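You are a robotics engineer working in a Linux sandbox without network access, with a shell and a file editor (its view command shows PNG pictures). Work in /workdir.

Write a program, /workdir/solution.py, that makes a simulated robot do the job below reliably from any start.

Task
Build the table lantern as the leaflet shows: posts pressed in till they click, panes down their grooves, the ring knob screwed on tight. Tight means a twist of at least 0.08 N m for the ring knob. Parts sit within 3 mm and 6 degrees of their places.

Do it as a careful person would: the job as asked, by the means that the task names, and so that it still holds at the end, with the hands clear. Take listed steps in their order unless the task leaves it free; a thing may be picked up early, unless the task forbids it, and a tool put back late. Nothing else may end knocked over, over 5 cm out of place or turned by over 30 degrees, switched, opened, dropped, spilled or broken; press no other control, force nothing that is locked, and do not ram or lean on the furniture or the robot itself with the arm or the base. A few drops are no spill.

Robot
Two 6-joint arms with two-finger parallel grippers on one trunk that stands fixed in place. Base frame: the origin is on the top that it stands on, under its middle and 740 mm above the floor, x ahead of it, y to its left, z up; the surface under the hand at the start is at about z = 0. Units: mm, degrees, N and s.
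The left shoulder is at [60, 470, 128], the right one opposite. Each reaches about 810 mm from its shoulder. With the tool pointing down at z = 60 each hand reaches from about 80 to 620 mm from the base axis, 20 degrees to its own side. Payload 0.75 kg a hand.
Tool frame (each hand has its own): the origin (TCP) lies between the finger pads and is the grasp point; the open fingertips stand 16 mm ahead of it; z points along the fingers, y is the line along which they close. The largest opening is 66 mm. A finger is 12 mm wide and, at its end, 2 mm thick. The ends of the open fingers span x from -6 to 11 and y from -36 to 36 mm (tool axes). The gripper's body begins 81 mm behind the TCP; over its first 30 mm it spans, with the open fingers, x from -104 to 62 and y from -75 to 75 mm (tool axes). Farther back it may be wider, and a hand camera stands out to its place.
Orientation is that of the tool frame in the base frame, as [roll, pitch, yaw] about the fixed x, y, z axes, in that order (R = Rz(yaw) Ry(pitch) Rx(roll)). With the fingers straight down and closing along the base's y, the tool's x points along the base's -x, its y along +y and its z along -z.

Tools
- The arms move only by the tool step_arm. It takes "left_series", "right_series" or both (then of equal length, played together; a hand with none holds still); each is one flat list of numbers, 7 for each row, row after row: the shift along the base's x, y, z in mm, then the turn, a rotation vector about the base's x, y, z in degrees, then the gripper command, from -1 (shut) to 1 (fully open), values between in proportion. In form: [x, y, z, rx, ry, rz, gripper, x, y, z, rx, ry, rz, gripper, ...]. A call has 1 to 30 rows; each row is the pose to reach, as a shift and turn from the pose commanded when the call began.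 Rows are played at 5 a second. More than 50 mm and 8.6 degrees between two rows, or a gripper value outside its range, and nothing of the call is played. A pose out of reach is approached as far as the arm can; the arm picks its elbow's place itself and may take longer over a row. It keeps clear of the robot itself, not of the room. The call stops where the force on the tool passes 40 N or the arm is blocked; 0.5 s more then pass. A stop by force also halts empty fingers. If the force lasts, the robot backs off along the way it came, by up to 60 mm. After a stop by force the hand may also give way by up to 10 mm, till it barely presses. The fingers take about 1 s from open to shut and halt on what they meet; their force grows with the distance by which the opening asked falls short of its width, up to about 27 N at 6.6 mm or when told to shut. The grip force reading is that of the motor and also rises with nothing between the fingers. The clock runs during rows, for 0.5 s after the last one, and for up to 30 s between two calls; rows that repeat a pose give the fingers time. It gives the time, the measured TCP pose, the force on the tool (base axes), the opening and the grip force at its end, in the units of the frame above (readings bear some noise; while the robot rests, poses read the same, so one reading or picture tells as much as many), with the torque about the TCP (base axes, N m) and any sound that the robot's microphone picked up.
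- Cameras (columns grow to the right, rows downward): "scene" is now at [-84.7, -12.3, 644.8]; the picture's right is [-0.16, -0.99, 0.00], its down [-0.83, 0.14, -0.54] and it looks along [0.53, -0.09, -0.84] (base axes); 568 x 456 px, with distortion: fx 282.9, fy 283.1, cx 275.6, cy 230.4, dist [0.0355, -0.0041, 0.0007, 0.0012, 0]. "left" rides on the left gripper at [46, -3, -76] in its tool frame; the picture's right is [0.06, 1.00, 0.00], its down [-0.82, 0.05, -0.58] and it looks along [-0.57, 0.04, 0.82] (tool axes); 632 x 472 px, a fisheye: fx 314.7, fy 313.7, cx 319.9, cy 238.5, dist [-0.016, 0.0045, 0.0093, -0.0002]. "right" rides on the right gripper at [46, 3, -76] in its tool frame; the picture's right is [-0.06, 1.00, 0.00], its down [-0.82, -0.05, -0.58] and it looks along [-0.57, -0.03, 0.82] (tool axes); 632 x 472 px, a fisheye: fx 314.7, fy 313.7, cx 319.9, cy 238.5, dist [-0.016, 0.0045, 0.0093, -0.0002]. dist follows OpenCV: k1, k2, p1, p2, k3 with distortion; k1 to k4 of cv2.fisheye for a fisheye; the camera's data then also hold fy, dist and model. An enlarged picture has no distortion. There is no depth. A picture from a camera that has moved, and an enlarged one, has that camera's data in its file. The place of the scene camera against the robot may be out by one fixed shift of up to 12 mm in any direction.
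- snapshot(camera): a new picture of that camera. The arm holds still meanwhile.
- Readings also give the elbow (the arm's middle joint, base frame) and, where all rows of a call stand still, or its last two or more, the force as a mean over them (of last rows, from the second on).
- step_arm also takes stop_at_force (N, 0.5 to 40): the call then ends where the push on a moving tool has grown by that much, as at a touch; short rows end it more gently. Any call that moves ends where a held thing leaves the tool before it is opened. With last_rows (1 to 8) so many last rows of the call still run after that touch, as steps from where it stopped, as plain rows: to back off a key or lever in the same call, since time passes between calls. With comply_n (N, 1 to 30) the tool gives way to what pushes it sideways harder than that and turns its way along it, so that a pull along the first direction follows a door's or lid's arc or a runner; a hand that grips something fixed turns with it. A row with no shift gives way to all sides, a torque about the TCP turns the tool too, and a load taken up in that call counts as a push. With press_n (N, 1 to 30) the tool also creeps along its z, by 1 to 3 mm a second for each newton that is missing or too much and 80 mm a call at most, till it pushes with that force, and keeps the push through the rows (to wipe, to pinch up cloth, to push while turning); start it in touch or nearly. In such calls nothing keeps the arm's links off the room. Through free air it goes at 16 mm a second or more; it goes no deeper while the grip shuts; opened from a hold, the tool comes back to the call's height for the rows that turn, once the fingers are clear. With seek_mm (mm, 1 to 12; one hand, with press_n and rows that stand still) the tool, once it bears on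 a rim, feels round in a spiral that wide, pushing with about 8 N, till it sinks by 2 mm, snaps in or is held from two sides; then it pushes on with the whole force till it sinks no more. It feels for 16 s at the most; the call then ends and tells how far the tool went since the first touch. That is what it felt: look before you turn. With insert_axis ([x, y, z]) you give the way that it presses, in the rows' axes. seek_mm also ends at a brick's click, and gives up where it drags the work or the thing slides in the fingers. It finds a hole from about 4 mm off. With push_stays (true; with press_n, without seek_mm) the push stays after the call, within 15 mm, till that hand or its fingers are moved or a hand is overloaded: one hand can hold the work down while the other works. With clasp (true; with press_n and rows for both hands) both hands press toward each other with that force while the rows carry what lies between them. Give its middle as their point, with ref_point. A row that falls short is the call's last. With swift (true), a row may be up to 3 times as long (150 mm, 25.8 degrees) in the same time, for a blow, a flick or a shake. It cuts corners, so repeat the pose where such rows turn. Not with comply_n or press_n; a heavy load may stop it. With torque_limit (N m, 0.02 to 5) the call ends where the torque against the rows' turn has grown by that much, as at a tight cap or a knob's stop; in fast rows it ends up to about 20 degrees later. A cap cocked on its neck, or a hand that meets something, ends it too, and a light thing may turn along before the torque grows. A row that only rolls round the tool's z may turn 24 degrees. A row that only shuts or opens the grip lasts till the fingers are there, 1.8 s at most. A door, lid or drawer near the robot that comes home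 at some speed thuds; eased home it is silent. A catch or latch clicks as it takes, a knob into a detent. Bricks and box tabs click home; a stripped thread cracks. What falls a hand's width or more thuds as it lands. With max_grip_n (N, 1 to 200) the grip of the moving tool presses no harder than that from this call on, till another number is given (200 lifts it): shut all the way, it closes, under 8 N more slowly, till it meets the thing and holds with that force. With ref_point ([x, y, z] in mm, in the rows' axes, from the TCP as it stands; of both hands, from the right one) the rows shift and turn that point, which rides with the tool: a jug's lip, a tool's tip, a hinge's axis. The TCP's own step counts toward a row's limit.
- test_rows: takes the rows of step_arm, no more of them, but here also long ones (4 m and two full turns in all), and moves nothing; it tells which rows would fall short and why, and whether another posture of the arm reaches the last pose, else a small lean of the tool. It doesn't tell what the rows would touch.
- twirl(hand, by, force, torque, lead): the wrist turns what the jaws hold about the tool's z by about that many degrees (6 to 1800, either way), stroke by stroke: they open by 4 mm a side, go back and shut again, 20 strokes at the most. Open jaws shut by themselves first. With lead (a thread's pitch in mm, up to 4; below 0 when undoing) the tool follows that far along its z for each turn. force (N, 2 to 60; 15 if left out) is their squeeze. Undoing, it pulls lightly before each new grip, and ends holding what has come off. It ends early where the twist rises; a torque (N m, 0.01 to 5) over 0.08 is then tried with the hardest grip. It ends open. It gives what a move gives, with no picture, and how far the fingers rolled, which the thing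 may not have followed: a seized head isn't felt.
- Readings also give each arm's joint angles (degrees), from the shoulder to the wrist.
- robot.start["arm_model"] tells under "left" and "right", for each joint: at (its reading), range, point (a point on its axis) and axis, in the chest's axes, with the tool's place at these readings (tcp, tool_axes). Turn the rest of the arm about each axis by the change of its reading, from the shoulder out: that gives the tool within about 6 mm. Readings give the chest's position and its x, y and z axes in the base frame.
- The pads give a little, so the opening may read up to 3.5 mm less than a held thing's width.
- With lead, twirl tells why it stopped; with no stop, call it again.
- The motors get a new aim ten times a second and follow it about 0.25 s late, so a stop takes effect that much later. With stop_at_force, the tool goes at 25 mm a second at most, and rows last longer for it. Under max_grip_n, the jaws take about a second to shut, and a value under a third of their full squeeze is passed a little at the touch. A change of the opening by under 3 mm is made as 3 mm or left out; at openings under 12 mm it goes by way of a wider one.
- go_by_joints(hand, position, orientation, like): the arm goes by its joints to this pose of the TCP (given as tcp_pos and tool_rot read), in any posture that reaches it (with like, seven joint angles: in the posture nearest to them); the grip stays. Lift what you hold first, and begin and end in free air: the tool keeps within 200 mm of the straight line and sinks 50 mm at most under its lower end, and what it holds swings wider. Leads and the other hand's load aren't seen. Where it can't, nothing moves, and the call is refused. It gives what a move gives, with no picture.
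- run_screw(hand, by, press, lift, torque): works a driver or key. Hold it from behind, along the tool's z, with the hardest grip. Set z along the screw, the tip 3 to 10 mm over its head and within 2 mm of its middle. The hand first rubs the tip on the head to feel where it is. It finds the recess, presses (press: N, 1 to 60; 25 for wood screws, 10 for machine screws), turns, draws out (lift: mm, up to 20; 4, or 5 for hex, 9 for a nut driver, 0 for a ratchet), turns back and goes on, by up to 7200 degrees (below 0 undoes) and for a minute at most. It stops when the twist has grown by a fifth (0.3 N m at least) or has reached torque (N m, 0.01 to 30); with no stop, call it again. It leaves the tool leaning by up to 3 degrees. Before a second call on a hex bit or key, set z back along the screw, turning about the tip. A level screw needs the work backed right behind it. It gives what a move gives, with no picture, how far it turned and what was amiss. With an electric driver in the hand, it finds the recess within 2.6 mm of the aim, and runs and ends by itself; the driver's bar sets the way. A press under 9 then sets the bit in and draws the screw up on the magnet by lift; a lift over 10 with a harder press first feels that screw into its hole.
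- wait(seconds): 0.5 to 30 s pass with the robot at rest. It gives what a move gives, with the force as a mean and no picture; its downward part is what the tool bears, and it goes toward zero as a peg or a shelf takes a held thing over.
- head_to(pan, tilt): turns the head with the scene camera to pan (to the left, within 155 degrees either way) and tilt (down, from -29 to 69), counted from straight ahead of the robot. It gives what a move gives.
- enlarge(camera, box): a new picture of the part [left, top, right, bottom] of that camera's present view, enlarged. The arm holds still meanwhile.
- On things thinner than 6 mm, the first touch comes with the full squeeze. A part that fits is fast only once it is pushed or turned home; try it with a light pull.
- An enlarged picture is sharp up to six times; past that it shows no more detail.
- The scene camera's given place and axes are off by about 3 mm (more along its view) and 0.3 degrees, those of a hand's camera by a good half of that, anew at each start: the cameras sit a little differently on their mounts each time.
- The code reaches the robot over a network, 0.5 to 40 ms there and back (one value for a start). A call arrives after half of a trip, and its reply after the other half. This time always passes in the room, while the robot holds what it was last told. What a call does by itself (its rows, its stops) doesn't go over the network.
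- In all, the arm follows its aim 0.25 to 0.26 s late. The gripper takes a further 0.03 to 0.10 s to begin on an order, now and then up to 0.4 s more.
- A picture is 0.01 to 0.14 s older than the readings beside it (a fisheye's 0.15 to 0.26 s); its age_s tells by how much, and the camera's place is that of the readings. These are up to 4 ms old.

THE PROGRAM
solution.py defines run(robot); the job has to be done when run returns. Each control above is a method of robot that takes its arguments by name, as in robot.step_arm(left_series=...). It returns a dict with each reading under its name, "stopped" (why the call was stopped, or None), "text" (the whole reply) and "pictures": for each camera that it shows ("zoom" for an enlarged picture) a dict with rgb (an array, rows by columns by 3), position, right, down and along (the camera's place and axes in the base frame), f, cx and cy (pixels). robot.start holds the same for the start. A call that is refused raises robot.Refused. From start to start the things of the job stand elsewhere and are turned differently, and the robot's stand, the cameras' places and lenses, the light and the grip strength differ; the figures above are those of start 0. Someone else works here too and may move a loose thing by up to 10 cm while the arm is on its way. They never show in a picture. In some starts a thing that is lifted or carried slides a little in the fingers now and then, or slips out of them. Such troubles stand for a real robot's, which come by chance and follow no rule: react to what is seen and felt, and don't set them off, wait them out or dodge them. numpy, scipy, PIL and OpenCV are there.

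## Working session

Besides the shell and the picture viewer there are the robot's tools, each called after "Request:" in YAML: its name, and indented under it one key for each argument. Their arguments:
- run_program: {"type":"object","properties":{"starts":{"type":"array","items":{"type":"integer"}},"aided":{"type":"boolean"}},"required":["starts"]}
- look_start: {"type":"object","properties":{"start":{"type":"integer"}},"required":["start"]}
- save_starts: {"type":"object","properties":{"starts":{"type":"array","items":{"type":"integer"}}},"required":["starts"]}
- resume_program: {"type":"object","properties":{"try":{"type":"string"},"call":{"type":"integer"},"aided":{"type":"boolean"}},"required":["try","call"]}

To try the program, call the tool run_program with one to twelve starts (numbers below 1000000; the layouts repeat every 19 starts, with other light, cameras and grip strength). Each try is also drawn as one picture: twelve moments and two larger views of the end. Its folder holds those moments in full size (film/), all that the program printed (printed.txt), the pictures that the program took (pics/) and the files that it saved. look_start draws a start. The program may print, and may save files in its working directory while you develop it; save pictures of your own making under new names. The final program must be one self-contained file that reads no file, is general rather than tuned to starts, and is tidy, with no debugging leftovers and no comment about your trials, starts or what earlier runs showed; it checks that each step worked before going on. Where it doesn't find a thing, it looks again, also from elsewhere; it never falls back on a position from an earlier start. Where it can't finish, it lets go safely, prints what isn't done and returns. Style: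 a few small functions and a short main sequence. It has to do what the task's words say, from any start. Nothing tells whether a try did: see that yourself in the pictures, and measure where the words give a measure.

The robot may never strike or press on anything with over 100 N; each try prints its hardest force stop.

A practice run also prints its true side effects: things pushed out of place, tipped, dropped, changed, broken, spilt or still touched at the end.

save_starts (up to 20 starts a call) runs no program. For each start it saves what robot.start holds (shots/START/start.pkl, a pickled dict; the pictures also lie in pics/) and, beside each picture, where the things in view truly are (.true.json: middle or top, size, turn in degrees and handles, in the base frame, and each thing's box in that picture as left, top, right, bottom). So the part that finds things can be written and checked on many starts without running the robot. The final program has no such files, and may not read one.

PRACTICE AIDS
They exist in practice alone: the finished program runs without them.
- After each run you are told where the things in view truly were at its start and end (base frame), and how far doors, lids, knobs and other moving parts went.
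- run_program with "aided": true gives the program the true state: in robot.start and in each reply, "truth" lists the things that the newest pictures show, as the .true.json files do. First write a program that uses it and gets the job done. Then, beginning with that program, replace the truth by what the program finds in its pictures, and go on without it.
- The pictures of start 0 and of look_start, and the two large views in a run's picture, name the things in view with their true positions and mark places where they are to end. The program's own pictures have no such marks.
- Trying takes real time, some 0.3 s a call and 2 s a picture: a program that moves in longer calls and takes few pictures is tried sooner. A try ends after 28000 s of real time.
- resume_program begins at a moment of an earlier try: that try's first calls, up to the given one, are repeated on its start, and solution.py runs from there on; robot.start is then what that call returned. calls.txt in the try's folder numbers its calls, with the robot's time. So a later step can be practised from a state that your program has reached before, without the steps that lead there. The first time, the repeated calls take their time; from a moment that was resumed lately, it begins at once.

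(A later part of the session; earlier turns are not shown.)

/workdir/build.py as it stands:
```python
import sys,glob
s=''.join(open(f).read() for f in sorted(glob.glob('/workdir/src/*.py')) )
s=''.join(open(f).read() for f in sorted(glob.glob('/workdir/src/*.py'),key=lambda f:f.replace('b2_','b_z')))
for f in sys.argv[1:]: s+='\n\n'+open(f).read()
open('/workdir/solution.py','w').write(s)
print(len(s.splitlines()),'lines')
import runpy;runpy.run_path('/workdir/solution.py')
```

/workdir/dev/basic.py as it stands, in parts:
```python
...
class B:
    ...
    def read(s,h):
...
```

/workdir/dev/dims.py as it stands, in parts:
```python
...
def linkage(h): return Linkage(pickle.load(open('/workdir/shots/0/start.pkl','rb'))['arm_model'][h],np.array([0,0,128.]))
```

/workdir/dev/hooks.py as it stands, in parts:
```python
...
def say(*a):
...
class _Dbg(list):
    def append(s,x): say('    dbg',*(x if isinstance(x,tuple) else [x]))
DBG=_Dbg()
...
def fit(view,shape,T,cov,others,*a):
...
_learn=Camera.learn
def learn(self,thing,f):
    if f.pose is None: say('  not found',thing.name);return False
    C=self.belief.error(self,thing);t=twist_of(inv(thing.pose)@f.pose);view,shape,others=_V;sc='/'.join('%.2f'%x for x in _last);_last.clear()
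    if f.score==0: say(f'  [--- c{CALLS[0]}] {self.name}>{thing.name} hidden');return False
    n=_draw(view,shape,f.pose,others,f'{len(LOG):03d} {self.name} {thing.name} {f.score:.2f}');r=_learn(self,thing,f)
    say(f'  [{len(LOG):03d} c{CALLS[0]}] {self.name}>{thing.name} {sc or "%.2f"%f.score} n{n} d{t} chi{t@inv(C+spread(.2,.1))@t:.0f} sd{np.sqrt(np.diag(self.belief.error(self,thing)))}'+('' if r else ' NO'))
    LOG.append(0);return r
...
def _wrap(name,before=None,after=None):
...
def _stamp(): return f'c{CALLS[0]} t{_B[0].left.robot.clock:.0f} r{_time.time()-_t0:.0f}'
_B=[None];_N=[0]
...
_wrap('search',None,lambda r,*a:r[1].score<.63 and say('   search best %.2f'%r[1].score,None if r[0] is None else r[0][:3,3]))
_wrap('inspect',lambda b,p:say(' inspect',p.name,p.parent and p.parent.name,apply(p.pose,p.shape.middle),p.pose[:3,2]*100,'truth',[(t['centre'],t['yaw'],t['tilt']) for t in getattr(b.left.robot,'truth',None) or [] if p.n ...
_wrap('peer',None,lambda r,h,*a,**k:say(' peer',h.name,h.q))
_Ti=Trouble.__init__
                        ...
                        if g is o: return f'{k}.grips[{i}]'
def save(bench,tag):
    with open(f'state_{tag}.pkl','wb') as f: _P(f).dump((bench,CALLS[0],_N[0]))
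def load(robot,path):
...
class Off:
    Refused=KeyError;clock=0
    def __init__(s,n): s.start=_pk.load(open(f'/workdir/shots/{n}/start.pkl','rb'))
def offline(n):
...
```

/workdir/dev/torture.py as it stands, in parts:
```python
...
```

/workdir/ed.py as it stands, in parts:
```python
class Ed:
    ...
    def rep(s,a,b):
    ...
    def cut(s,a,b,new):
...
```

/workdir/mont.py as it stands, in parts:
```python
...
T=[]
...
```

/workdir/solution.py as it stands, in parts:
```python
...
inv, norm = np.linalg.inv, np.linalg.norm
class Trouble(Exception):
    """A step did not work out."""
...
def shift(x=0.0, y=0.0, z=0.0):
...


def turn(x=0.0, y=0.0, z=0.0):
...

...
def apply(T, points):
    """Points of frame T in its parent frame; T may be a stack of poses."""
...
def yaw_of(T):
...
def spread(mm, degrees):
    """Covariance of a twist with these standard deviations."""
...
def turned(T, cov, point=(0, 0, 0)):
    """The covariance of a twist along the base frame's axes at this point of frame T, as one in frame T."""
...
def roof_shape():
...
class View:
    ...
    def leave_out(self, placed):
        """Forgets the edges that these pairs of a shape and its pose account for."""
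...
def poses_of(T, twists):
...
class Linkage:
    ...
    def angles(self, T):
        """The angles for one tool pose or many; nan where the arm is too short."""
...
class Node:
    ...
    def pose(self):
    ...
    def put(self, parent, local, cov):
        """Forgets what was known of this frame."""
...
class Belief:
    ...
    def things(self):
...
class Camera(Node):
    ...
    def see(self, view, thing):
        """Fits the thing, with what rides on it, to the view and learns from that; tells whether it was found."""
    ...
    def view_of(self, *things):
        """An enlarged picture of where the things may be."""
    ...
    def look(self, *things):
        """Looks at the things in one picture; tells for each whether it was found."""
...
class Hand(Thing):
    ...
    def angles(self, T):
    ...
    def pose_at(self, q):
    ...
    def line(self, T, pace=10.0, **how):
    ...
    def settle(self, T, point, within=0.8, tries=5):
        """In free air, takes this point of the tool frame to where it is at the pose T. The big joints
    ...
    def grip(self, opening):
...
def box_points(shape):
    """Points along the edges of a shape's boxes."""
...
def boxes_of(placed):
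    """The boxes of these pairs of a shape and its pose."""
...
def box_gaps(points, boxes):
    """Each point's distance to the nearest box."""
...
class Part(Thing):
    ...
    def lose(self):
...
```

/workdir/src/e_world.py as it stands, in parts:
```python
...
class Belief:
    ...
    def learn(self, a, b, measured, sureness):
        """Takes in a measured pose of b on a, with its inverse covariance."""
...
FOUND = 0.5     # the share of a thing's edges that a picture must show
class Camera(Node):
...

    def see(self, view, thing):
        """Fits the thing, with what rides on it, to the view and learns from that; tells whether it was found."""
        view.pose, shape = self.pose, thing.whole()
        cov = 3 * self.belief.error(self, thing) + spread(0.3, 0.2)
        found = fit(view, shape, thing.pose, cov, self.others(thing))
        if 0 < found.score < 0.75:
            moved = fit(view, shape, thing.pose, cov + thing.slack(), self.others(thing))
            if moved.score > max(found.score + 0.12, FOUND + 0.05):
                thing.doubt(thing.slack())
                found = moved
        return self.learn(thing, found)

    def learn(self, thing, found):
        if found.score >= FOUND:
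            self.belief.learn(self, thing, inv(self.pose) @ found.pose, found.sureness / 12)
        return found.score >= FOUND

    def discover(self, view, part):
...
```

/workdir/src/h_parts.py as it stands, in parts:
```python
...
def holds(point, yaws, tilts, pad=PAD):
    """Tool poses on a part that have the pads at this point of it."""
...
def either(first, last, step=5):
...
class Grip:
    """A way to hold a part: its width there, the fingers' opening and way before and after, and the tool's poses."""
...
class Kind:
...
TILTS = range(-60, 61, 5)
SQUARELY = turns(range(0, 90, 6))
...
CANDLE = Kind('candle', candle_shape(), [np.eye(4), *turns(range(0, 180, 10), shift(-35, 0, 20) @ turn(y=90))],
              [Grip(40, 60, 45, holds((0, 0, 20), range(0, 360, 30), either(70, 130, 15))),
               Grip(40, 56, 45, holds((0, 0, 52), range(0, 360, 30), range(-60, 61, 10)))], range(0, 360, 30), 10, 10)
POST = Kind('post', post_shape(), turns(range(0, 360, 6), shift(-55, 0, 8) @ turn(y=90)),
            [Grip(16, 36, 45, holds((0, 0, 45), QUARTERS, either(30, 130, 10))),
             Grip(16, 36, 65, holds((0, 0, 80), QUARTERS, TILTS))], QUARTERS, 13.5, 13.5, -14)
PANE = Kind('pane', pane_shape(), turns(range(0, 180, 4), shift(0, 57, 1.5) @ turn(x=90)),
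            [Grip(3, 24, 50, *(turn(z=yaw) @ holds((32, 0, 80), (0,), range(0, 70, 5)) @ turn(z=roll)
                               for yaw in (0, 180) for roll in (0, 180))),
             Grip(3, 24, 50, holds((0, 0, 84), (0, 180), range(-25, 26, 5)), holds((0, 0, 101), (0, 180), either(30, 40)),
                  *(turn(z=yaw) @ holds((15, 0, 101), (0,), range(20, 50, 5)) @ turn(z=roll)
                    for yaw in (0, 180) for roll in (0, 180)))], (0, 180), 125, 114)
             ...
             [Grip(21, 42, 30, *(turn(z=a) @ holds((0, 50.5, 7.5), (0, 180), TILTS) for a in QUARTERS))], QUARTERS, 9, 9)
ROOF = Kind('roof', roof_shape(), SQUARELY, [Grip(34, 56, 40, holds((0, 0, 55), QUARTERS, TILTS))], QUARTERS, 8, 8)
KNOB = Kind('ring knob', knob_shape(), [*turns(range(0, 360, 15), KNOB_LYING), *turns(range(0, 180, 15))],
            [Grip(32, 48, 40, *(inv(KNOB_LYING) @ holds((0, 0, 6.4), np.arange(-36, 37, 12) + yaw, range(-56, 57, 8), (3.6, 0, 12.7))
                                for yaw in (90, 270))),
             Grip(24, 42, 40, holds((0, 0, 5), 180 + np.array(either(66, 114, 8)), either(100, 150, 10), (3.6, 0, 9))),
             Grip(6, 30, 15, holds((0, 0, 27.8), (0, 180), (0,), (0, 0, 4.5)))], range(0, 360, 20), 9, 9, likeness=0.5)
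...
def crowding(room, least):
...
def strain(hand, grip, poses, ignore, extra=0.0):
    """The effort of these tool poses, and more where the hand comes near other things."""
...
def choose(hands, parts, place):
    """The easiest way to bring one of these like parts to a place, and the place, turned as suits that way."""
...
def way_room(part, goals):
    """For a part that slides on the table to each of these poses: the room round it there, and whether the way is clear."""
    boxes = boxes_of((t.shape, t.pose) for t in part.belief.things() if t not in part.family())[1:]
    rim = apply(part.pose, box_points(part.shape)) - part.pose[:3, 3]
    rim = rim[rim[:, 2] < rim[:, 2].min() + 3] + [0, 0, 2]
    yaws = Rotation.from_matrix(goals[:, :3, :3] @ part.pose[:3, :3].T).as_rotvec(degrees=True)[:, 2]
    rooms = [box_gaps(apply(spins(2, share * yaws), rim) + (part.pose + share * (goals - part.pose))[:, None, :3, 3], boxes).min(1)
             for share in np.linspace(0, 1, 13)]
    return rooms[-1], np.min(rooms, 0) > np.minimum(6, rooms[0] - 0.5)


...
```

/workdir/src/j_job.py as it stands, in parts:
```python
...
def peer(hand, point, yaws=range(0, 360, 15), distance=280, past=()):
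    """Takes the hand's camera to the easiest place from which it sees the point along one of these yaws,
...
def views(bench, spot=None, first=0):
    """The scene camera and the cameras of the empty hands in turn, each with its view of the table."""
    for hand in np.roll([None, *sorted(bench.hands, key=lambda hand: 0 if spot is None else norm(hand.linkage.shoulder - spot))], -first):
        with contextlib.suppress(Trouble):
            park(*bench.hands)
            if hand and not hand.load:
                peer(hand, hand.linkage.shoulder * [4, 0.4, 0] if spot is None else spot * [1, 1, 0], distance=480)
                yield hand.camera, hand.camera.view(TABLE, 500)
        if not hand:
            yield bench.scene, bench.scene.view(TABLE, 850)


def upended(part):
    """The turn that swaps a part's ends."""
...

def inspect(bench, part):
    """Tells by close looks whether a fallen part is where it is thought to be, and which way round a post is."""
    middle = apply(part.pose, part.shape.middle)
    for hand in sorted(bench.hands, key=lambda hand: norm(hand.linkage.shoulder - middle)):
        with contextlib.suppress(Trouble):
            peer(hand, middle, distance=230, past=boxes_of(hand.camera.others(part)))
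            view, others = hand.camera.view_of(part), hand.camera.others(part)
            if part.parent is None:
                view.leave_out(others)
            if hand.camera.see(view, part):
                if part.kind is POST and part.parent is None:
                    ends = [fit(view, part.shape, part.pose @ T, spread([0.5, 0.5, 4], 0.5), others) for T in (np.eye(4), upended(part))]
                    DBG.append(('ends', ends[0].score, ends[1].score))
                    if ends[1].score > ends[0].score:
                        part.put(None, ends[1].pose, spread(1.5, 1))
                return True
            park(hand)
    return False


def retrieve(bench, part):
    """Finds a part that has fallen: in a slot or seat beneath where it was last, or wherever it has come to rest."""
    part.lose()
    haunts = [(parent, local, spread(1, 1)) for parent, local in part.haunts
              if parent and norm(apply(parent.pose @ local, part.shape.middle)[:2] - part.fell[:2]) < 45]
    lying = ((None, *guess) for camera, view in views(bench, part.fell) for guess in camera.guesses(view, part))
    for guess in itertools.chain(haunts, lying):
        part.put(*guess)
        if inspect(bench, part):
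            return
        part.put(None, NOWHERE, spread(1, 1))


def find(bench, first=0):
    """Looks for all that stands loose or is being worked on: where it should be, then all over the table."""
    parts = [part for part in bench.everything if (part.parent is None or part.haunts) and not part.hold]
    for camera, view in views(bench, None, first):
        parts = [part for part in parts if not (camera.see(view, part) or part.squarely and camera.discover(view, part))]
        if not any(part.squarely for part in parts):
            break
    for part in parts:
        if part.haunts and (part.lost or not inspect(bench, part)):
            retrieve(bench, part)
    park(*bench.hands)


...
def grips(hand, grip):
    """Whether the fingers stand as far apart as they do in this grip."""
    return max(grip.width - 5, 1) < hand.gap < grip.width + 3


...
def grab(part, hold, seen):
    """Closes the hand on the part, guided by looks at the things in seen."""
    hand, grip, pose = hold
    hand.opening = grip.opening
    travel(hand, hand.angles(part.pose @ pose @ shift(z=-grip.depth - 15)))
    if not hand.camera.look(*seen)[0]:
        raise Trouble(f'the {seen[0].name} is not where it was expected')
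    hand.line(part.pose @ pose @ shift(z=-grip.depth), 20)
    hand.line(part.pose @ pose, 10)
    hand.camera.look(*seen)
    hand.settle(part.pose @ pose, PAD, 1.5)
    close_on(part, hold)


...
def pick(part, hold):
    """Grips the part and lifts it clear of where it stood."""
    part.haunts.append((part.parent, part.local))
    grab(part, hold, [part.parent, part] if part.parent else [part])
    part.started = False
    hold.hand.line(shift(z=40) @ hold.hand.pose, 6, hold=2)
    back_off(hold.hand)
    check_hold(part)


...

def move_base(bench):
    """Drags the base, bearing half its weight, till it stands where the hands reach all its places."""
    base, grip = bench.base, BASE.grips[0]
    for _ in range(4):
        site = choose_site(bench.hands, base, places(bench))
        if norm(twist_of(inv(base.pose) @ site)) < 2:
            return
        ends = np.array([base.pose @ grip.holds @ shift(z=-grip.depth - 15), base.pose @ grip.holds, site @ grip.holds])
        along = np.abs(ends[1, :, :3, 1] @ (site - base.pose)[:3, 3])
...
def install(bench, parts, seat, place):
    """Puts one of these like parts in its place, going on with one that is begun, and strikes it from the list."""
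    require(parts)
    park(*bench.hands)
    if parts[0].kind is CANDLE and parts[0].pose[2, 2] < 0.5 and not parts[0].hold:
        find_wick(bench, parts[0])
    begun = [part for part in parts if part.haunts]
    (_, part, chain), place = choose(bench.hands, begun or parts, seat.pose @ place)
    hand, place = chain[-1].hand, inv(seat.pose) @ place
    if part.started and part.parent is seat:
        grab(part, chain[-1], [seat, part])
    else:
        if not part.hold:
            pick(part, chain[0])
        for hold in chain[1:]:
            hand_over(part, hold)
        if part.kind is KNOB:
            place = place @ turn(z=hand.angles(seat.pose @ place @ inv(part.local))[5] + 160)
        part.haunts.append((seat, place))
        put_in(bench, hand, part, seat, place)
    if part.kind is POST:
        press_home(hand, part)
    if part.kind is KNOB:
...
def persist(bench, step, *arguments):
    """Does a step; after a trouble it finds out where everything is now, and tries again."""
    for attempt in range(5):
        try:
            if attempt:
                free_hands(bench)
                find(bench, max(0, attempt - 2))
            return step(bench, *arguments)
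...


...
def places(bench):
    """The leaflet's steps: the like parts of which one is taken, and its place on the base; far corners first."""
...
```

View /tmp/m3.png

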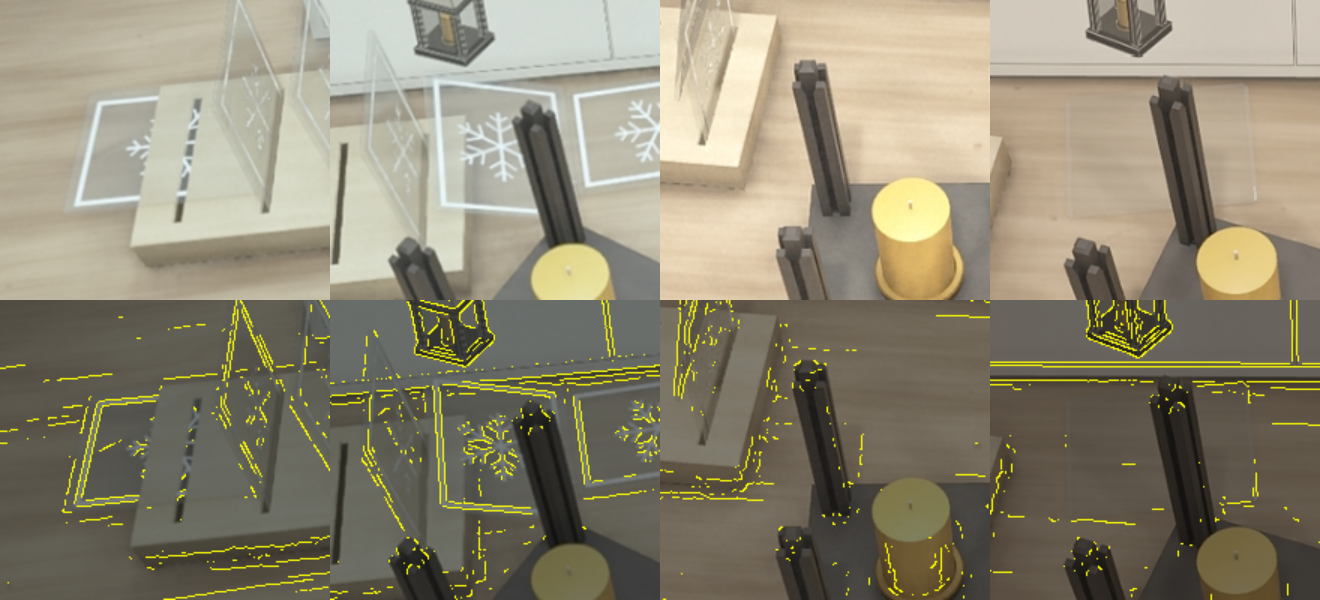

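```bash
cd /workdir; cat > /tmp/e4.py <<'EOF'
import sys;sys.path.insert(0,'/workdir')
from ed import Ed
with Ed('src/h_parts.py') as e:
    e.rep("""[Grip(16, 36, 45, holds((0, 0, 45), QUARTERS, either(30, 130, 10))),""","""[Grip(16, 32, 45, holds((0, 0, 45), QUARTERS, either(30, 130, 10)),
                  *(holds((0, 0, z), QUARTERS, either(50, 130, 20)) for z in (15, 100))),""")
    e.rep("""            [Grip(3, 24, 50, *(turn(z=yaw) @ holds((32, 0, 80), (0,), range(0, 70, 5)) @ turn(z=roll)
                               for yaw in (0, 180) for roll in (0, 180))),""","""            [Grip(3, 24, 50, *(turn(z=yaw) @ holds((32, 0, 80), (0,), range(0, 70, 5)) @ turn(z=roll)
                               for yaw in (0, 180) for roll in (0, 180)),
                  *(shift(z=57) @ turn(y=edge) @ holds((x, 0, 31 if edge % 180 else 42), (0, 180), range(-40, 41, 20))
                    for edge in QUARTERS for x in (-25, 0, 25) if edge)),""")
    e.rep("""    rim = apply(part.pose, box_points(part.shape)) - part.pose[:3, 3]
    rim = rim[rim[:, 2] < rim[:, 2].min() + 3] + [0, 0, 2]
""","""    rim = apply(part.pose, box_points(part.shape))
    rim = rim[np.argsort(rim[:, 2])]
    rim = rim[np.unique(rim[:, :2].round(), axis=0, return_index=True)[1]].clip([-np.inf, -np.inf, 10]) - part.pose[:3, 3]
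""")
    e.rep("np.minimum(6, rooms[0] - 0.5)","np.minimum(6, rooms[0] - 1)")
with Ed('src/j_job.py') as e:
    e.cut("def inspect(","def retrieve(",'''def nearest_first(hands, point):
    return sorted(hands, key=lambda hand: norm(hand.linkage.shoulder - point))


def inspect(hands, part):
    """Tells by close looks whether a fallen part is where it is thought to be, and which way round a post is."""
    middle = apply(part.pose, part.shape.middle)
    for hand in nearest_first(hands, middle):
        with contextlib.suppress(Trouble):
            park(hand.other)
            peer(hand, middle, distance=230, past=boxes_of(hand.camera.others(part)))
            view, others = hand.camera.view_of(part), hand.camera.others(part)
            if part.parent is None:
                view.leave_out(others)
            if hand.camera.see(view, part):
                if part.kind is POST and part.parent is None:
                    ends = [fit(view, part.shape, part.pose @ T, spread([0.5, 0.5, 4], 0.5), others) for T in (np.eye(4), upended(part))]
                    DBG.append(('ends', ends[0].score, ends[1].score))
                    if ends[1].score > ends[0].score:
                        part.put(None, ends[1].pose, spread(1.5, 1))
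                return True
    return False


''')
    e.rep("[None, *sorted(bench.hands, key=lambda hand: 0 if spot is None else norm(hand.linkage.shoulder - spot))]","[None, *nearest_first(bench.hands, 0 if spot is None else spot)]")
    e.rep("""        part.put(*guess)
        if inspect(bench, part):""","""        part.put(*guess)
        if inspect(bench.hands, part):""")
    e.rep("not inspect(bench, part)","not inspect(bench.hands, part)")
    e.rep("""    if not hand.camera.look(*seen)[0]:""","""    if not hand.camera.look(*seen)[0] and seen[0].kind is not PANE:""".replace("seen[0].kind is not PANE","seen[0].shape is not PANE.shape"))
    e.rep("""    part.haunts.append((part.parent, part.local))
""","""    part.haunts.append((part.parent, part.local))
    if part.kind is PANE and part.parent is None and not inspect([hold.hand], part):
        raise Trouble('the pane is not where it was expected')
""")
    e.rep("def move_base(",'''TIP = 3.65, 0, 15.7     # the end of the shut fingers in the tool frame


def shove(hands, part):
    """Sets the shut fingertips on a lying part that no hand can take, and drags it to where it has more room."""
    point = apply(part.pose, [0, 0, 29] if part.kind is KNOB else part.shape.middle) + [0, 0, 4 if part.kind is POST else -3]
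    moves = poses_of(np.eye(4), np.c_[[*itertools.product(range(-120, 121, 12), repeat=2)], np.zeros((441, 4))])
    room, passable = way_room(part, moves @ part.pose)
    reach = np.min([norm(point + moves[:, :3, 3] - hand.linkage.shoulder, axis=1) for hand in hands], 0)
    length = norm(moves[:, :3, 3], axis=1)
    cost = np.where(passable & (length > 20), crowding(room.clip(max=60), 0) * 8 + np.abs(reach - 400) / 100 + length / 200, np.inf)
    moves, cost = moves[np.argsort(cost)[:40]], np.sort(cost)[:40]
    presses = holds(point, yaw_of(part.pose @ turn(y=-90)) + np.array(either(45, 135, 15)), range(-40, 41, 10), TIP)
    presses = np.array([leaned @ T for T in presses for leaned in (shift(*point) @ turn(*axis) @ shift(*-point) for axis in LEANS)])
    starts, ends = np.broadcast_arrays(presses, moves[:, None] @ presses)
    poses = np.array([shift(z=50) @ starts, starts, ends, shift(z=50) @ ends]).reshape(4, -1, 4, 4)
    costs = np.array([strain(hand, SHUT, shift(z=3) @ poses, [part], np.repeat(cost, len(presses))) for hand in hands])
    if costs.min() == np.inf:
        raise Trouble(f'no hand can get at the {part.name}')
    h, i = np.unravel_index(costs.argmin(), costs.shape)
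    hand, press, move = hands[h], inv(part.pose) @ poses[1, i], moves[i // len(presses)]
    park(hand.other)
    hand.opening = 0
    travel(hand, hand.angles(poses[0, i]))
    hand.camera.look(part)
    hand.settle(shift(z=12) @ part.pose @ press, TIP, 1.5)
    hand.line(part.pose @ press, 3, free=False)
    hand.line(move @ part.pose @ press, 6, free=False)
    hand.line(shift(z=50) @ hand.pose)
    part.put(None, move @ part.pose, turned(part.pose, spread([6, 6, 3], [5, 5, 12]), part.shape.middle))
    part.fell = apply(part.pose, part.shape.middle)
    part.haunts.append((None, part.local))


def move_base(''')
    e.rep("""    (_, part, chain), place = choose(bench.hands, begun or parts, seat.pose @ place)
""","""    try:
        (_, part, chain), place = choose(bench.hands, begun or parts, seat.pose @ place)
    except Trouble:
        part = (begun or parts)[0]
        if part.kind in (POST, KNOB) and part.parent is None:
            shove(bench.hands, part)
        raise
""")
    e.rep("    presses = np.array([leaned @ T for T in presses for leaned in (shift(*point) @ turn(*axis) @ shift(*-point) for axis in LEANS)])\n","""    presses = np.vstack([presses @ shift(*TIP) @ turn(x=lean) @ shift(*np.negative(TIP)) for lean in (0, -15, 15, -30, 30)])
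""")
    e.rep("TIP = 3.65, 0, 15.7     # the end of the shut fingers in the tool frame\n","TIP = 3.65, 0, 15.7     # the end of the shut fingers in the tool frame\nSHUT = Grip(0, 0, 50, np.eye(4)[None])\n")
    e.rep("for attempt in range(5):","for attempt in range(7):")
    e.rep("max(0, attempt - 2)","max(0, attempt - 2) % 3")
    e.rep("""        if inspect(bench.hands, part):
            return
""","""        if inspect(bench.hands, part):
            if part.kind is PANE and part.pose[2, 2] < 0:
                part.put(None, part.pose @ upended(part), spread(2, 1))
            return
""")
with Ed('dev/hooks.py') as e:
    e.rep("getattr(b.left.robot,'truth',None)","getattr(b[0].robot,'truth',None)")
    e.rep("_wrap('peer',","_wrap('shove',lambda h,p:(save(_B[0],'shove_c%d'%CALLS[0]),say(' shove',apply(p.pose,p.shape.middle),_stamp())),lambda r,h,p:say(' shoved to',apply(p.pose,p.shape.middle),_stamp()))\n_wrap('peer',")
EOF
python3 /tmp/e4.py; python3 build.py dev/hooks.py; python3 names.py; cat > /tmp/t2.py <<'EOF'
exec(open('/workdir/solution.py').read())
import glob
g=PANE.grips[0];B=g.balls[g.balls[:,3]>0]
print('pane holds',len(g.holds),np.sort((box_gaps(apply(g.holds,B[:,:3]),PANE.shape.boxes)-B[:,3]).min(1))[:8])
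class Stop(Exception): pass
def travel(h,q): print('   travel',h.name,h.pose_at(q)[:3,3],h.pose_at(q)[:3,2]*100);raise Stop
def park(*h): pass
for run_,pat,kind in (('040_start3','state_03_c300','posts'),('040_start12','state_02_c239','posts'),('041_start15','state_06_c3[3]*','panes'),('041_start15','state_06_c37*','panes'),('041_start6','state_06_c40*','panes')):
    f=sorted(glob.glob(f'runs/{run_}/{pat}*'))
    if not f: print(run_,pat,sorted(glob.glob(f'runs/{run_}/state_06*')));continue
    b=load(Off(int(run_.split('start')[1])),f[-1]);part=[p for p in getattr(b,kind) if p.haunts][0];t=_time.time()
    print(run_,apply(part.pose,part.shape.middle))
    pl=[pl for ps,pl in places(b) if ps and ps[0].kind is part.kind][1]
    try: choose(b.hands,[part],b.base.pose@pl)
    except Trouble:
        if kind=='posts':
            try: shove(b.hands,part)
            except (Stop,Trouble): pass
    print('   %.0fs'%(_time.time()-t))
EOF
export OMP_NUM_THREADS=1 OPENBLAS_NUM_THREADS=1; sed -i 's/^def save(bench,tag):/def save(bench,tag):\n    if "runs" not in _os.getcwd(): return/' dev/hooks.py; python3 build.py dev/hooks.py; python3 /tmp/t2.py
```

```text
1930 lines
undefined {}
unused ['offline', 'persistent_id', 'persistent_load']
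1931 lines
pane holds 146 [ 9.2  9.2  9.2  9.2 15.3 15.3 25.4 25.4]
040_start3 [219.6 250.8   8. ]
 TROUBLE no hand can bring the post to its place c300
 shove [219.6 250.8   8. ] c300 t0 r1
   travel left [222.2 248.3  77.7] [   0.   -0. -100.]
   2s
040_start12 [389.4 102.2  19.8]
 TROUBLE no hand can bring the post to its place c239
 shove [389.4 102.2  19.8] c239 t0 r3
   travel left [389.3  96.8  88.9] [ 17.7  18.9 -96.6]
   3sTraceback (most recent call last):
  File "/tmp/t2.py", line 11, in <module>
    b=load(Off(int(run_.split('start')[1])),f[-1]);part=[p for p in getattr(b,kind) if p.haunts][0];t=_time.time()
                                                        ~~~~~~~~~~~~~~~~~~~~~~~~~~~~~~~~~~~~~~~~^^^
IndexError: list index out of range
```

```bash
cd /workdir; cat > /tmp/t2.py <<'EOF'
exec(open('/workdir/solution.py').read())
import glob
for f in sorted(glob.glob('runs/041_start*/state_06_c*')):
    b=load(Off(int(f.split('/')[1].split('start')[1])),f);ps=[p for p in b.panes if p.haunts and not p.lost]
    if not ps: continue
    part=ps[0];t=_time.time()
    if part.pose[2,2]<0: part.local=part.pose@upended(part)
    print(f[9:],apply(part.pose,part.shape.middle),'tilt %.0f'%np.degrees(np.arccos(abs(part.pose[2,1]))),end='')
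    pl=[pl for ps,pl in places(b) if ps and ps[0].kind is part.kind][1]
    try: choose(b.hands,[part],b.base.pose@pl)
    except Trouble: pass
EOF
export OMP_NUM_THREADS=1 OPENBLAS_NUM_THREADS=1; python3 /tmp/t2.py | cut -c1-230
```

```text
start0/state_06_c449.pkl [472.6  -3.7   4.3] tilt 0 TROUBLE no hand can bring the pane to its place c449
start11/state_06_c362.pkl [423.  149.6  17.1] tilt 13 TROUBLE no hand can bring the pane to its place c362
start15/state_06_c403.pkl [290.3 116.5  81. ] tilt 90 way 1.2 [('left', [3.0, 0.0, 95.0, 0.0, 175.0, 0.0])]
start6/state_06_c406.pkl [330.8 173.8  46.7] tilt 79 way 9.0 [('left', [42.0, 0.0, 78.0, -0.0, -90.0, -0.0]), ('right', [-2.0, 0.0, 112.0, 0.0, 150.0, 0.0])]
```

```bash
cd /workdir; ls runs/041_start15 | tr '\n' ' '; du -sh runs; df -h /workdir | tail -1
```

```text
calls.txt film film.png fits log.txt pics printed.txt scene6.jpg scene7.jpg scene8.jpg scene9.jpg solution.py state_00_c30.pkl state_00_c45.pkl state_01_c61.pkl state_01p_c70.pkl state_02_c88.pkl state_02p_c99.pkl state_03_c122.pkl state_03p_c131.pkl state_04_c147.pkl state_04p_c156.pkl state_05_c215.pkl state_05p_c224.pkl state_06_c240.pkl state_06_c286.pkl state_06_c333.pkl state_06_c374.pkl state_06_c403.pkl state_06p_c249.pkl state_07p_c293.pkl state_08p_c340.pkl state_09p_c381.pkl state_09p_c417.pkl state_free_c251.pkl state_free_c286.pkl state_free_c295.pkl state_free_c32.pkl state_free_c333.pkl state_free_c342.pkl state_free_c374.pkl state_free_c383.pkl state_free_c434.pkl 4.5G	runs
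/dev/vda        252G  6.2G   76G   8% /
```

```bash
cd /workdir; cat > /tmp/t2.py <<'EOF'
exec(open('/workdir/solution.py').read())
import glob
for f in sorted(glob.glob('runs/041_start*/state_06_c*')):
    b=load(Off(int(f.split('/')[1].split('start')[1])),f);ps=[p for p in b.left.belief.things() if getattr(p,'gone',0) and not p.lost]
    if not ps: continue
    part=ps[0] if len(ps)==1 else [p for p in ps if tuple(p.fell) not in seen][-1:] and [p for p in ps if tuple(p.fell) not in seen][-1]
    seen={tuple(p.fell) for p in ps}
    if not part: continue
    for p in ps:
        if p is not part: p.lose()
    if part.pose[2,2]<0: part.local=part.pose@upended(part)
    print(f[9:],apply(part.pose,part.shape.middle),'tilt %.0f'%np.degrees(np.arccos(abs(part.pose[2,1]))),end='')
    pl=[pl for ps,pl in places(b) if ps and ps[0].kind is part.kind][1]
    try: choose(b.hands,[part],b.base.pose@pl)
    except Trouble: pass
EOF
export OMP_NUM_THREADS=1 OPENBLAS_NUM_THREADS=1; python3 /tmp/t2.py | cut -c1-230
```

```text
start0/state_06_c319.pkl [471.5  10.2   1.5] tilt 0 TROUBLE no hand can bring the pane to its place c319
start0/state_06_c395.pkl [462.2  97.4  17.9] tilt 22 TROUBLE no hand can bring the pane to its place c395
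start11/state_06_c280.pkl [404.6 131.9  14. ] tilt 14 TROUBLE no hand can bring the pane to its place c280
start11/state_06_c321.pkl [420.5 140.6  16.4] tilt 12 TROUBLE no hand can bring the pane to its place c321
start15/state_06_c286.pkl [468.4 443.6  22.6] tilt 19 TROUBLE no hand can bring the pane to its place c286
start15/state_06_c333.pkl [344.9  55.7  66.9] tilt 70 way 10.2 [('right', [40.0, 0.0, 75.0, 0.0, -70.0, 0.0]), ('left', [-3.0, 0.0, 95.0, -180.0, 0.0, 8.0])]
start15/state_06_c374.pkl [536.7 248.2  49.6] tilt 56 TROUBLE no hand can bring the pane to its place c374
start6/state_06_c247.pkl [582.5 350.3   1.5] tilt 0 TROUBLE no hand can bring the pane to its place c247
start6/state_06_c294.pkl [413.7 429.   20.8] tilt 18 TROUBLE no hand can bring the pane to its place c294
```

```bash
cd /workdir; python3 build.py dev/hooks.py dev/torture.py; cat > dl.sh <<'EOF'
#!/bin/bash
# dl.sh run : what happened after drops
for d in /workdir/runs/$1*; do echo "#### $(basename $d)"; grep -E "DROP|inspect|TROUBLE|^ way [0-9]{2}|^ way [5-9]|shove|dbg ends|^== 1?[0-9] |Trace|Error" $d/log.txt | grep -v "dropped for practice" | sed 's/  */ /g; s/; the commanded.*one//; s/ r[0-9]*$//; s/ t[0-9]*$//; s/\(0\.[0-9][0-9]\)[0-9]*/\1/g; s/\[ /[/g; s/ way \([0-9.]*\).*/ way \1/; s/^== \([0-9]*\).*/==\1/; s/ inspected \(True\|False\).* c/ \1 c/; s/at row.*of [0-9]*//' | tr -d '\n' | sed 's/ DROP/\nDROP/g; s/ inspect /\n  ?/g; s/ TROUBLE/\n  T:/g; s/ shove /\n  shove /g' | cut -c1-200 ; echo; done
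EOF
chmod +x dl.sh
```

```text
1948 lines
```

Request:
run_program:
  starts: [3,12]
  aided: true

```text
start 3: the program ran to its end; ended at 1518 s after 803 calls; force stops 0; side effects: none; picture: runs/042_start3/film.png
truly, at the start (base frame, mm): cast lantern base middle [212.0, 26.0, 17.0], turned 39.0 degrees; snowflake pane middle [383.0, 376.0, 64.0], turned -9.0 degrees; snowflake pane middle [375.0, 326.0, 64.0], turned -9.0 degrees; snowflake pane middle [367.0, 277.0, 64.0], turned -9.0 degrees; snowflake pane middle [359.0, 228.0, 64.0], turned -9.0 degrees; beeswax candle middle [195.0, -303.0, 35.0], turned 161.0 degrees; top frame middle [139.0, -179.0, 6.0], turned -176.0 degrees; lantern roof middle [375.0, -184.0, 38.0], turned -60.0 degrees; corner post middle [196.0, 308.0, 76.0], turned -124.0 degrees; corner post middle [168.0, 266.0, 76.0], turned -124.0 degrees; corner post middle [141.0, 225.0, 76.0], turned -124.0 degrees; corner post middle [113.0, 183.0, 76.0], turned -124.0 degrees; ring knob middle [392.0, -331.0, 8.0], turned 67.0 degrees; pane board middle [371.0, 300.0, 13.0], turned -99.0 degrees; lantern leaflet middle [581.0, 10.0, 133.0], turned -89.0 degrees; post board middle [154.0, 246.0, 11.0], turned -124.0 degrees
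truly, at the end (base frame, mm): cast lantern base middle [252.0, 55.0, 17.0], turned 72.0 degrees; snowflake pane middle [205.0, 70.0, 81.0], turned -108.0 degrees; snowflake pane middle [237.0, 8.0, 81.0], turned -18.0 degrees; snowflake pane middle [300.0, 39.0, 81.0], turned -108.0 degrees; snowflake pane middle [268.0, 103.0, 81.0], turned -18.0 degrees; beeswax candle middle [252.0, 55.0, 59.0], turned -152.0 degrees; top frame middle [252.0, 55.0, 145.0], turned 162.0 degrees; lantern roof middle [453.0, -31.0, 31.0], turned -50.0 degrees; corner post middle [189.0, 23.0, 79.0], turned -108.0 degrees; corner post middle [284.0, -8.0, 79.0], turned 162.0 degrees; corner post middle [315.0, 88.0, 79.0], turned -18.0 degrees; corner post middle [220.0, 118.0, 79.0], turned -108.0 degrees; ring knob middle [392.0, -331.0, 8.0], turned 67.0 degrees
Trouble: dropped for practice
Trouble: dropped for practice
Trouble: dropped for practice
Trouble: dropped for practice
Trouble: dropped for practice
Trouble: the pane sticks
Trouble: dropped for practice
Trouble: dropped for practice
Trouble: no hand can bring the roof to its place
Trouble: no hand can bring the roof to its place
Trouble: no hand can bring the roof to its place
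Trouble: no hand can bring the roof to its place
Trouble: no hand can bring the roof to its place
Trouble: no hand can bring the roof to its place
Not done: roof, ring knob
END c803 t1518 r2415 step 11

start 12: the program ran to its end; ended at 349 s after 183 calls; force stops 0; side effects: none; picture: runs/042_start12/film.png
truly, at the start (base frame, mm): cast lantern base middle [369.0, -23.0, 17.0], turned -77.0 degrees; snowflake pane middle [380.0, 294.0, 64.0], turned 3.0 degrees; snowflake pane middle [383.0, 244.0, 64.0], turned 3.0 degrees; snowflake pane middle [385.0, 194.0, 64.0], turned 3.0 degrees; snowflake pane middle [388.0, 144.0, 64.0], turned 3.0 degrees; beeswax candle middle [461.0, -337.0, 35.0], turned 68.0 degrees; top frame middle [312.0, -208.0, 6.0], turned -94.0 degrees; lantern roof middle [450.0, -230.0, 38.0], turned -90.0 degrees; corner post middle [234.0, 295.0, 76.0], turned -92.0 degrees; corner post middle [233.0, 245.0, 76.0], turned -92.0 degrees; corner post middle [231.0, 195.0, 76.0], turned -92.0 degrees; corner post middle [229.0, 145.0, 76.0], turned -92.0 degrees; ring knob middle [182.0, -196.0, 8.0], turned -59.0 degrees; pane board middle [384.0, 217.0, 13.0], turned -87.0 degrees; post board middle [232.0, 220.0, 11.0], turned -92.0 degrees; lantern leaflet middle [624.0, -11.0, 133.0], turned -90.0 degrees
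truly, at the end (base frame, mm): cast lantern base middle [270.0, 43.0, 17.0], turned -87.0 degrees; snowflake pane middle [380.0, 294.0, 64.0], turned 3.0 degrees; snowflake pane middle [383.0, 244.0, 64.0], turned 3.0 degrees; snowflake pane middle [385.0, 194.0, 64.0], turned 3.0 degrees; snowflake pane middle [388.0, 144.0, 64.0], turned 3.0 degrees; beeswax candle middle [529.0, -244.0, 25.0], turned -143.0 degrees; top frame middle [312.0, -208.0, 6.0], turned -94.0 degrees; lantern roof middle [449.0, -230.0, 38.0], turned -90.0 degrees; corner post middle [234.0, 295.0, 76.0], turned -92.0 degrees; corner post middle [233.0, 245.0, 76.0], turned -92.0 degrees; corner post middle [231.0, 195.0, 76.0], turned -92.0 degrees; corner post middle [229.0, 145.0, 76.0], turned -92.0 degrees; ring knob middle [182.0, -196.0, 8.0], turned -59.0 degrees
Trouble: dropped for practice
Trouble: no hand can bring the candle to its place
Trouble: no hand can bring the candle to its place
Trouble: no hand can bring the candle to its place
Trouble: no hand can bring the candle to its place
Trouble: no hand can bring the candle to its place
Trouble: no hand can bring the candle to its place
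Not done: candle, post, post, post, post, pane, pane, pane, pane, top frame, roof, ring knob
END c183 t349 r564 step 1
```

```bash
cd /workdir; ./dl.sh 042; grep -B12 -A3 "TROUBLE the pane sticks" runs/042_start3/log.txt | sed 's/ sd\[.*\]//; s/  */ /g' | cut -c1-150; n=$(grep -A8 "inspect roof" runs/042_start3/log.txt | grep -o "\[[0-9]* c[0-9]*\] [a-z]*>roof" | tail -1 | cut -c2-4); m=$(grep -A8 "inspect candle" runs/042_start12/log.txt | grep -o "\[[0-9]* c[0-9]*\] [a-z]*>candle" | tail -1 | cut -c2-4); python3 mont.py /tmp/m.png 2 0.8 runs/042_start3/fits/$n.jpg runs/042_start12/fits/$m.jpg
```

```text
#### 042_start12
==1
DROP  [473.9 -178.2 138.7]
  ?candle None [534.1 -102.9 47.7] [-71.7 0.9 -69.7] truth [] True c98==1
  T: no hand can bring the candle to its place c102==1
  T: no hand can bring the candle to its place c115
  ?candle None [535.9 -104.4 44.8] [70.2 0.1 71.2] truth [] True c128==1
  T: no hand can bring the candle to its place c129==1
  T: no hand can bring the candle to its place c147==1
  T: no hand can bring the candle to its place c159==1
  T: no hand can bring the candle to its place c183
  T: giving up c183

#### 042_start3
==1
DROP  [247.9 56.3 99.8]
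  ?candle base [247.5 53.6 59. ] [-0. -0. 100.] truth [] False c77
  ?candle None [354. -22. 20.] [17.4 98.5 0. ] truth [([358.0, -19.0, 20.0], -22.0, 90)] True c92==1 way 8.0==2
DROP  [306.1 61.9 172.4]
  ?post None [417.7 105.8 8. ] [-86.6 -50. 0. ] truth [([418.0, 105.0, 8.0], -53.0, 90)] dbg ends 0.83 0.86 True c181==2 way 8.7==3
DROP  [206.5 169.3 141.5]
  ?post None [209.4 207. 65. ] [-0.2 0.4 100. ] truth [([212.0, 207.0, 69.0], -119.0, 0)] dbg ends 0.89 0.80 True c264==3==4
DROP  [222.4 143.9 129.3]
  ?post None [213.9 156.2 62.9] [0.2 0.2 100. ] truth [([216.0, 156.0, 69.0], -73.0, 0)] dbg ends 0.83 0.75 True c341==4==5
DROP  [171.5 133.9 120.9]
  ?post None [201.7 126.1 8. ] [-91.4 40.7 0. ] truth [([194.0, 127.0, 28.0], -113.0, 69)] dbg ends 0.67 0.72 True c405==5 way 13.2==6==7
  T: the pane sticks c515==7==8==9==10
DROP  [220.2 20.5 222.5]
  ?top frame base [246.4 52.4 145.3] [0.2 -0.2 100. ] truth [([225.0, 18.0, 149.0], 116.0, 5)] False c654
  ?top frame None [217.9 15. 148.2] [-7.9 6.1 99.5] truth [([225.0, 18.0, 149.0], 116.0, 5)] True c669==10==11
DROP  [374.1 -95.5 171.6]
  ?roof None [443.9 -31.6 36.5] [63.7 50.7 -58.1] truth [([453.0, -31.0, 31.0], -50.0, 127)] True c736==11
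  T: no hand can bring the roof to its place c737==11
  T: no hand can bring the roof to its place c749==11
  T: no hand can bring the roof to its place c761==11
  T: no hand can bring the roof to its place c779==11
  T: no hand can bring the roof to its place c791==11
  T: no hand can bring the roof to its place c803
  T: giving up c803

 peer right [ 36.2 -12.4 118. 41. 62.6 -81.6]
 [176 c503] left>base 0.76 n765 d[-0. -0.4 0.1 0.1 0.1 -0.1] chi1
 [--- c503] left>pane hidden
 [177 c504] right>base 0.69/0.69 n1222 d[ 0.9 1.2 -1.2 0.1 0. -0. ] chi2
 [178 c504] right>pane 0.76 n315 d[-0.8 -1.6 0.9 -0.2 -0.1 0.3] chi2
 hover [ -0.8 0.5 131.1 -1.8 -1.1 -0.1] q [-69.2 29.9 43. -0.7 105.5 -50.9]
 [179 c510] left>base 0.72/0.72 n866 d[ 0.2 0.8 0.6 0.2 -0. 0. ] chi1
 [--- c510] left>pane hidden
 [180 c511] right>base 0.69/0.71 n1350 d[ 0.6 0.4 -0.9 0.1 0. -0.1] chi1
 [181 c511] right>pane 0.77 n406 d[ 0.2 -0.7 0. -0.1 -0.1 0.5] chi2
 hover [ -1.1 0.4 130.4 -1.4 -1.2 -0.1] q [-69.4 30.2 42.5 -0.4 105.9 -50.9]
 enter True [ -0.1 -0.7 105.4 0.1 0. -0.2] [1.1, -5.0, 2.3] [0.08, 0.05, 0.03]
 TROUBLE the pane sticks c515
 FREE [('left', 1.8, array([234. , 3. , 163.6]))] c515 t961 r1522
 [182 c535] scene>leaflet 0.70/0.71 n413 d[-0.3 0.5 -1.1 -0.6 0.2 0.4] chi18
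 [183 c535] scene>base 0.74/0.74 n900 d[ 0. -0.1 -0.1 -0.3 -0. 0. ] chi4
```

View /tmp/m.png

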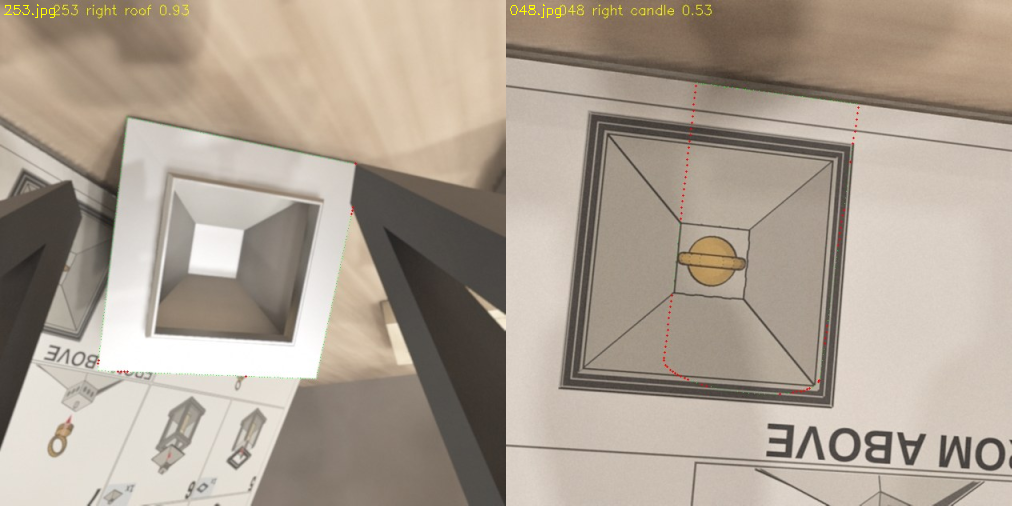

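```bash
cd /workdir; cat > /tmp/e5.py <<'EOF'
import sys;sys.path.insert(0,'/workdir')
from ed import Ed
with Ed('src/h_parts.py') as e:
    e.rep("""ROOF = Kind('roof', roof_shape(), SQUARELY, [Grip(34, 56, 40, holds((0, 0, 55), QUARTERS, TILTS))], QUARTERS, 8, 8)""",
"""ROOF = Kind('roof', roof_shape(), SQUARELY,
            [Grip(2.5, 22, 30, *(turn(z=a) @ holds((0, 37.7, 2), (0, 180), range(135, 226, 15)) for a in QUARTERS)),
             Grip(34, 56, 40, holds((0, 0, 55), QUARTERS, TILTS))], QUARTERS, 8, 8)""")
with Ed('src/e_world.py') as e:
    e.rep("def see(self, view, thing):","def see(self, view, thing, least=FOUND):")
    e.rep("        return self.learn(thing, found)\n\n    def learn(self, thing, found):\n        if found.score >= FOUND:","        return self.learn(thing, found, least)\n\n    def learn(self, thing, found, least=FOUND):\n        if found.score >= least:")
    e.rep("        return found.score >= FOUND\n","        return found.score >= least\n")
with Ed('src/j_job.py') as e:
    e.rep("if hand.camera.see(view, part):\n                if part.kind is POST","if hand.camera.see(view, part, FOUND if part.parent else part.kind.likeness - 0.04):\n                if part.kind is POST")
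    e.rep("max(grip.width - 5, 1)","max(grip.width - 5, 0.5)")
    e.rep("""    point = apply(part.pose, [0, 0, 29] if part.kind is KNOB else part.shape.middle) + [0, 0, 4 if part.kind is POST else -3]
""","""    point = apply(part.pose, part.shape.middle) + [0, 0, part.kind.grips[0].width / 2 - 4]
    if part.kind is KNOB:
        point = apply(part.pose, [0, 0, 29]) - [0, 0, 3]
""")
    e.rep("if part.kind in (POST, KNOB) and part.parent is None:","if part.kind in (CANDLE, POST, KNOB) and part.parent is None and abs(part.pose[2, 2]) < 0.7:")
    e.rep("        parts = [part for part in parts if not (camera.see(view, part) or","        parts = [part for part in parts if not (part.fell is None and camera.see(view, part) or")
with Ed('dev/hooks.py') as e:
    e.rep("def learn(self,thing,f):","def learn(self,thing,f,*a):");e.rep("_learn(self,thing,f)","_learn(self,thing,f,*a)")
EOF
python3 /tmp/e5.py; python3 build.py dev/hooks.py; python3 names.py; cat > /tmp/t2.py <<'EOF'
exec(open('/workdir/solution.py').read())
b=load(Off(3),'runs/042_start3/state_11_c737.pkl');choose(b.hands,[b.roof],b.base.pose@shift(z=143.3))
EOF
export OMP_NUM_THREADS=1 OPENBLAS_NUM_THREADS=1; python3 /tmp/t2.py | cut -c1-230; python3 dev/site.py 1 9
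```

```text
1935 lines
undefined {}
unused ['offline', 'persistent_id', 'persistent_load']
 way 7.6 [('right', [38.0, -10.0, -3.0, -35.0, 35.0, 85.0]), ('left', [3.0, 0.0, 66.0, 0.0, 175.0, 0.0])]
1 [260.  60.] [42. 46.] 35.0 r2.2 l2.8 l3.2 l2.6 l2.8 l1.6 l2.2 l2.7 l2.0 r4.5 r3.5 lrl25.3 21s 11s
9 [260. -40.] [-97.   5.] 15.0 r3.4 r3.9 l4.5 l2.5 l2.6 lr10.9 l3.9 l3.2 l3.7 r2.9 r1.9 rlr22.0 12s 15s
```

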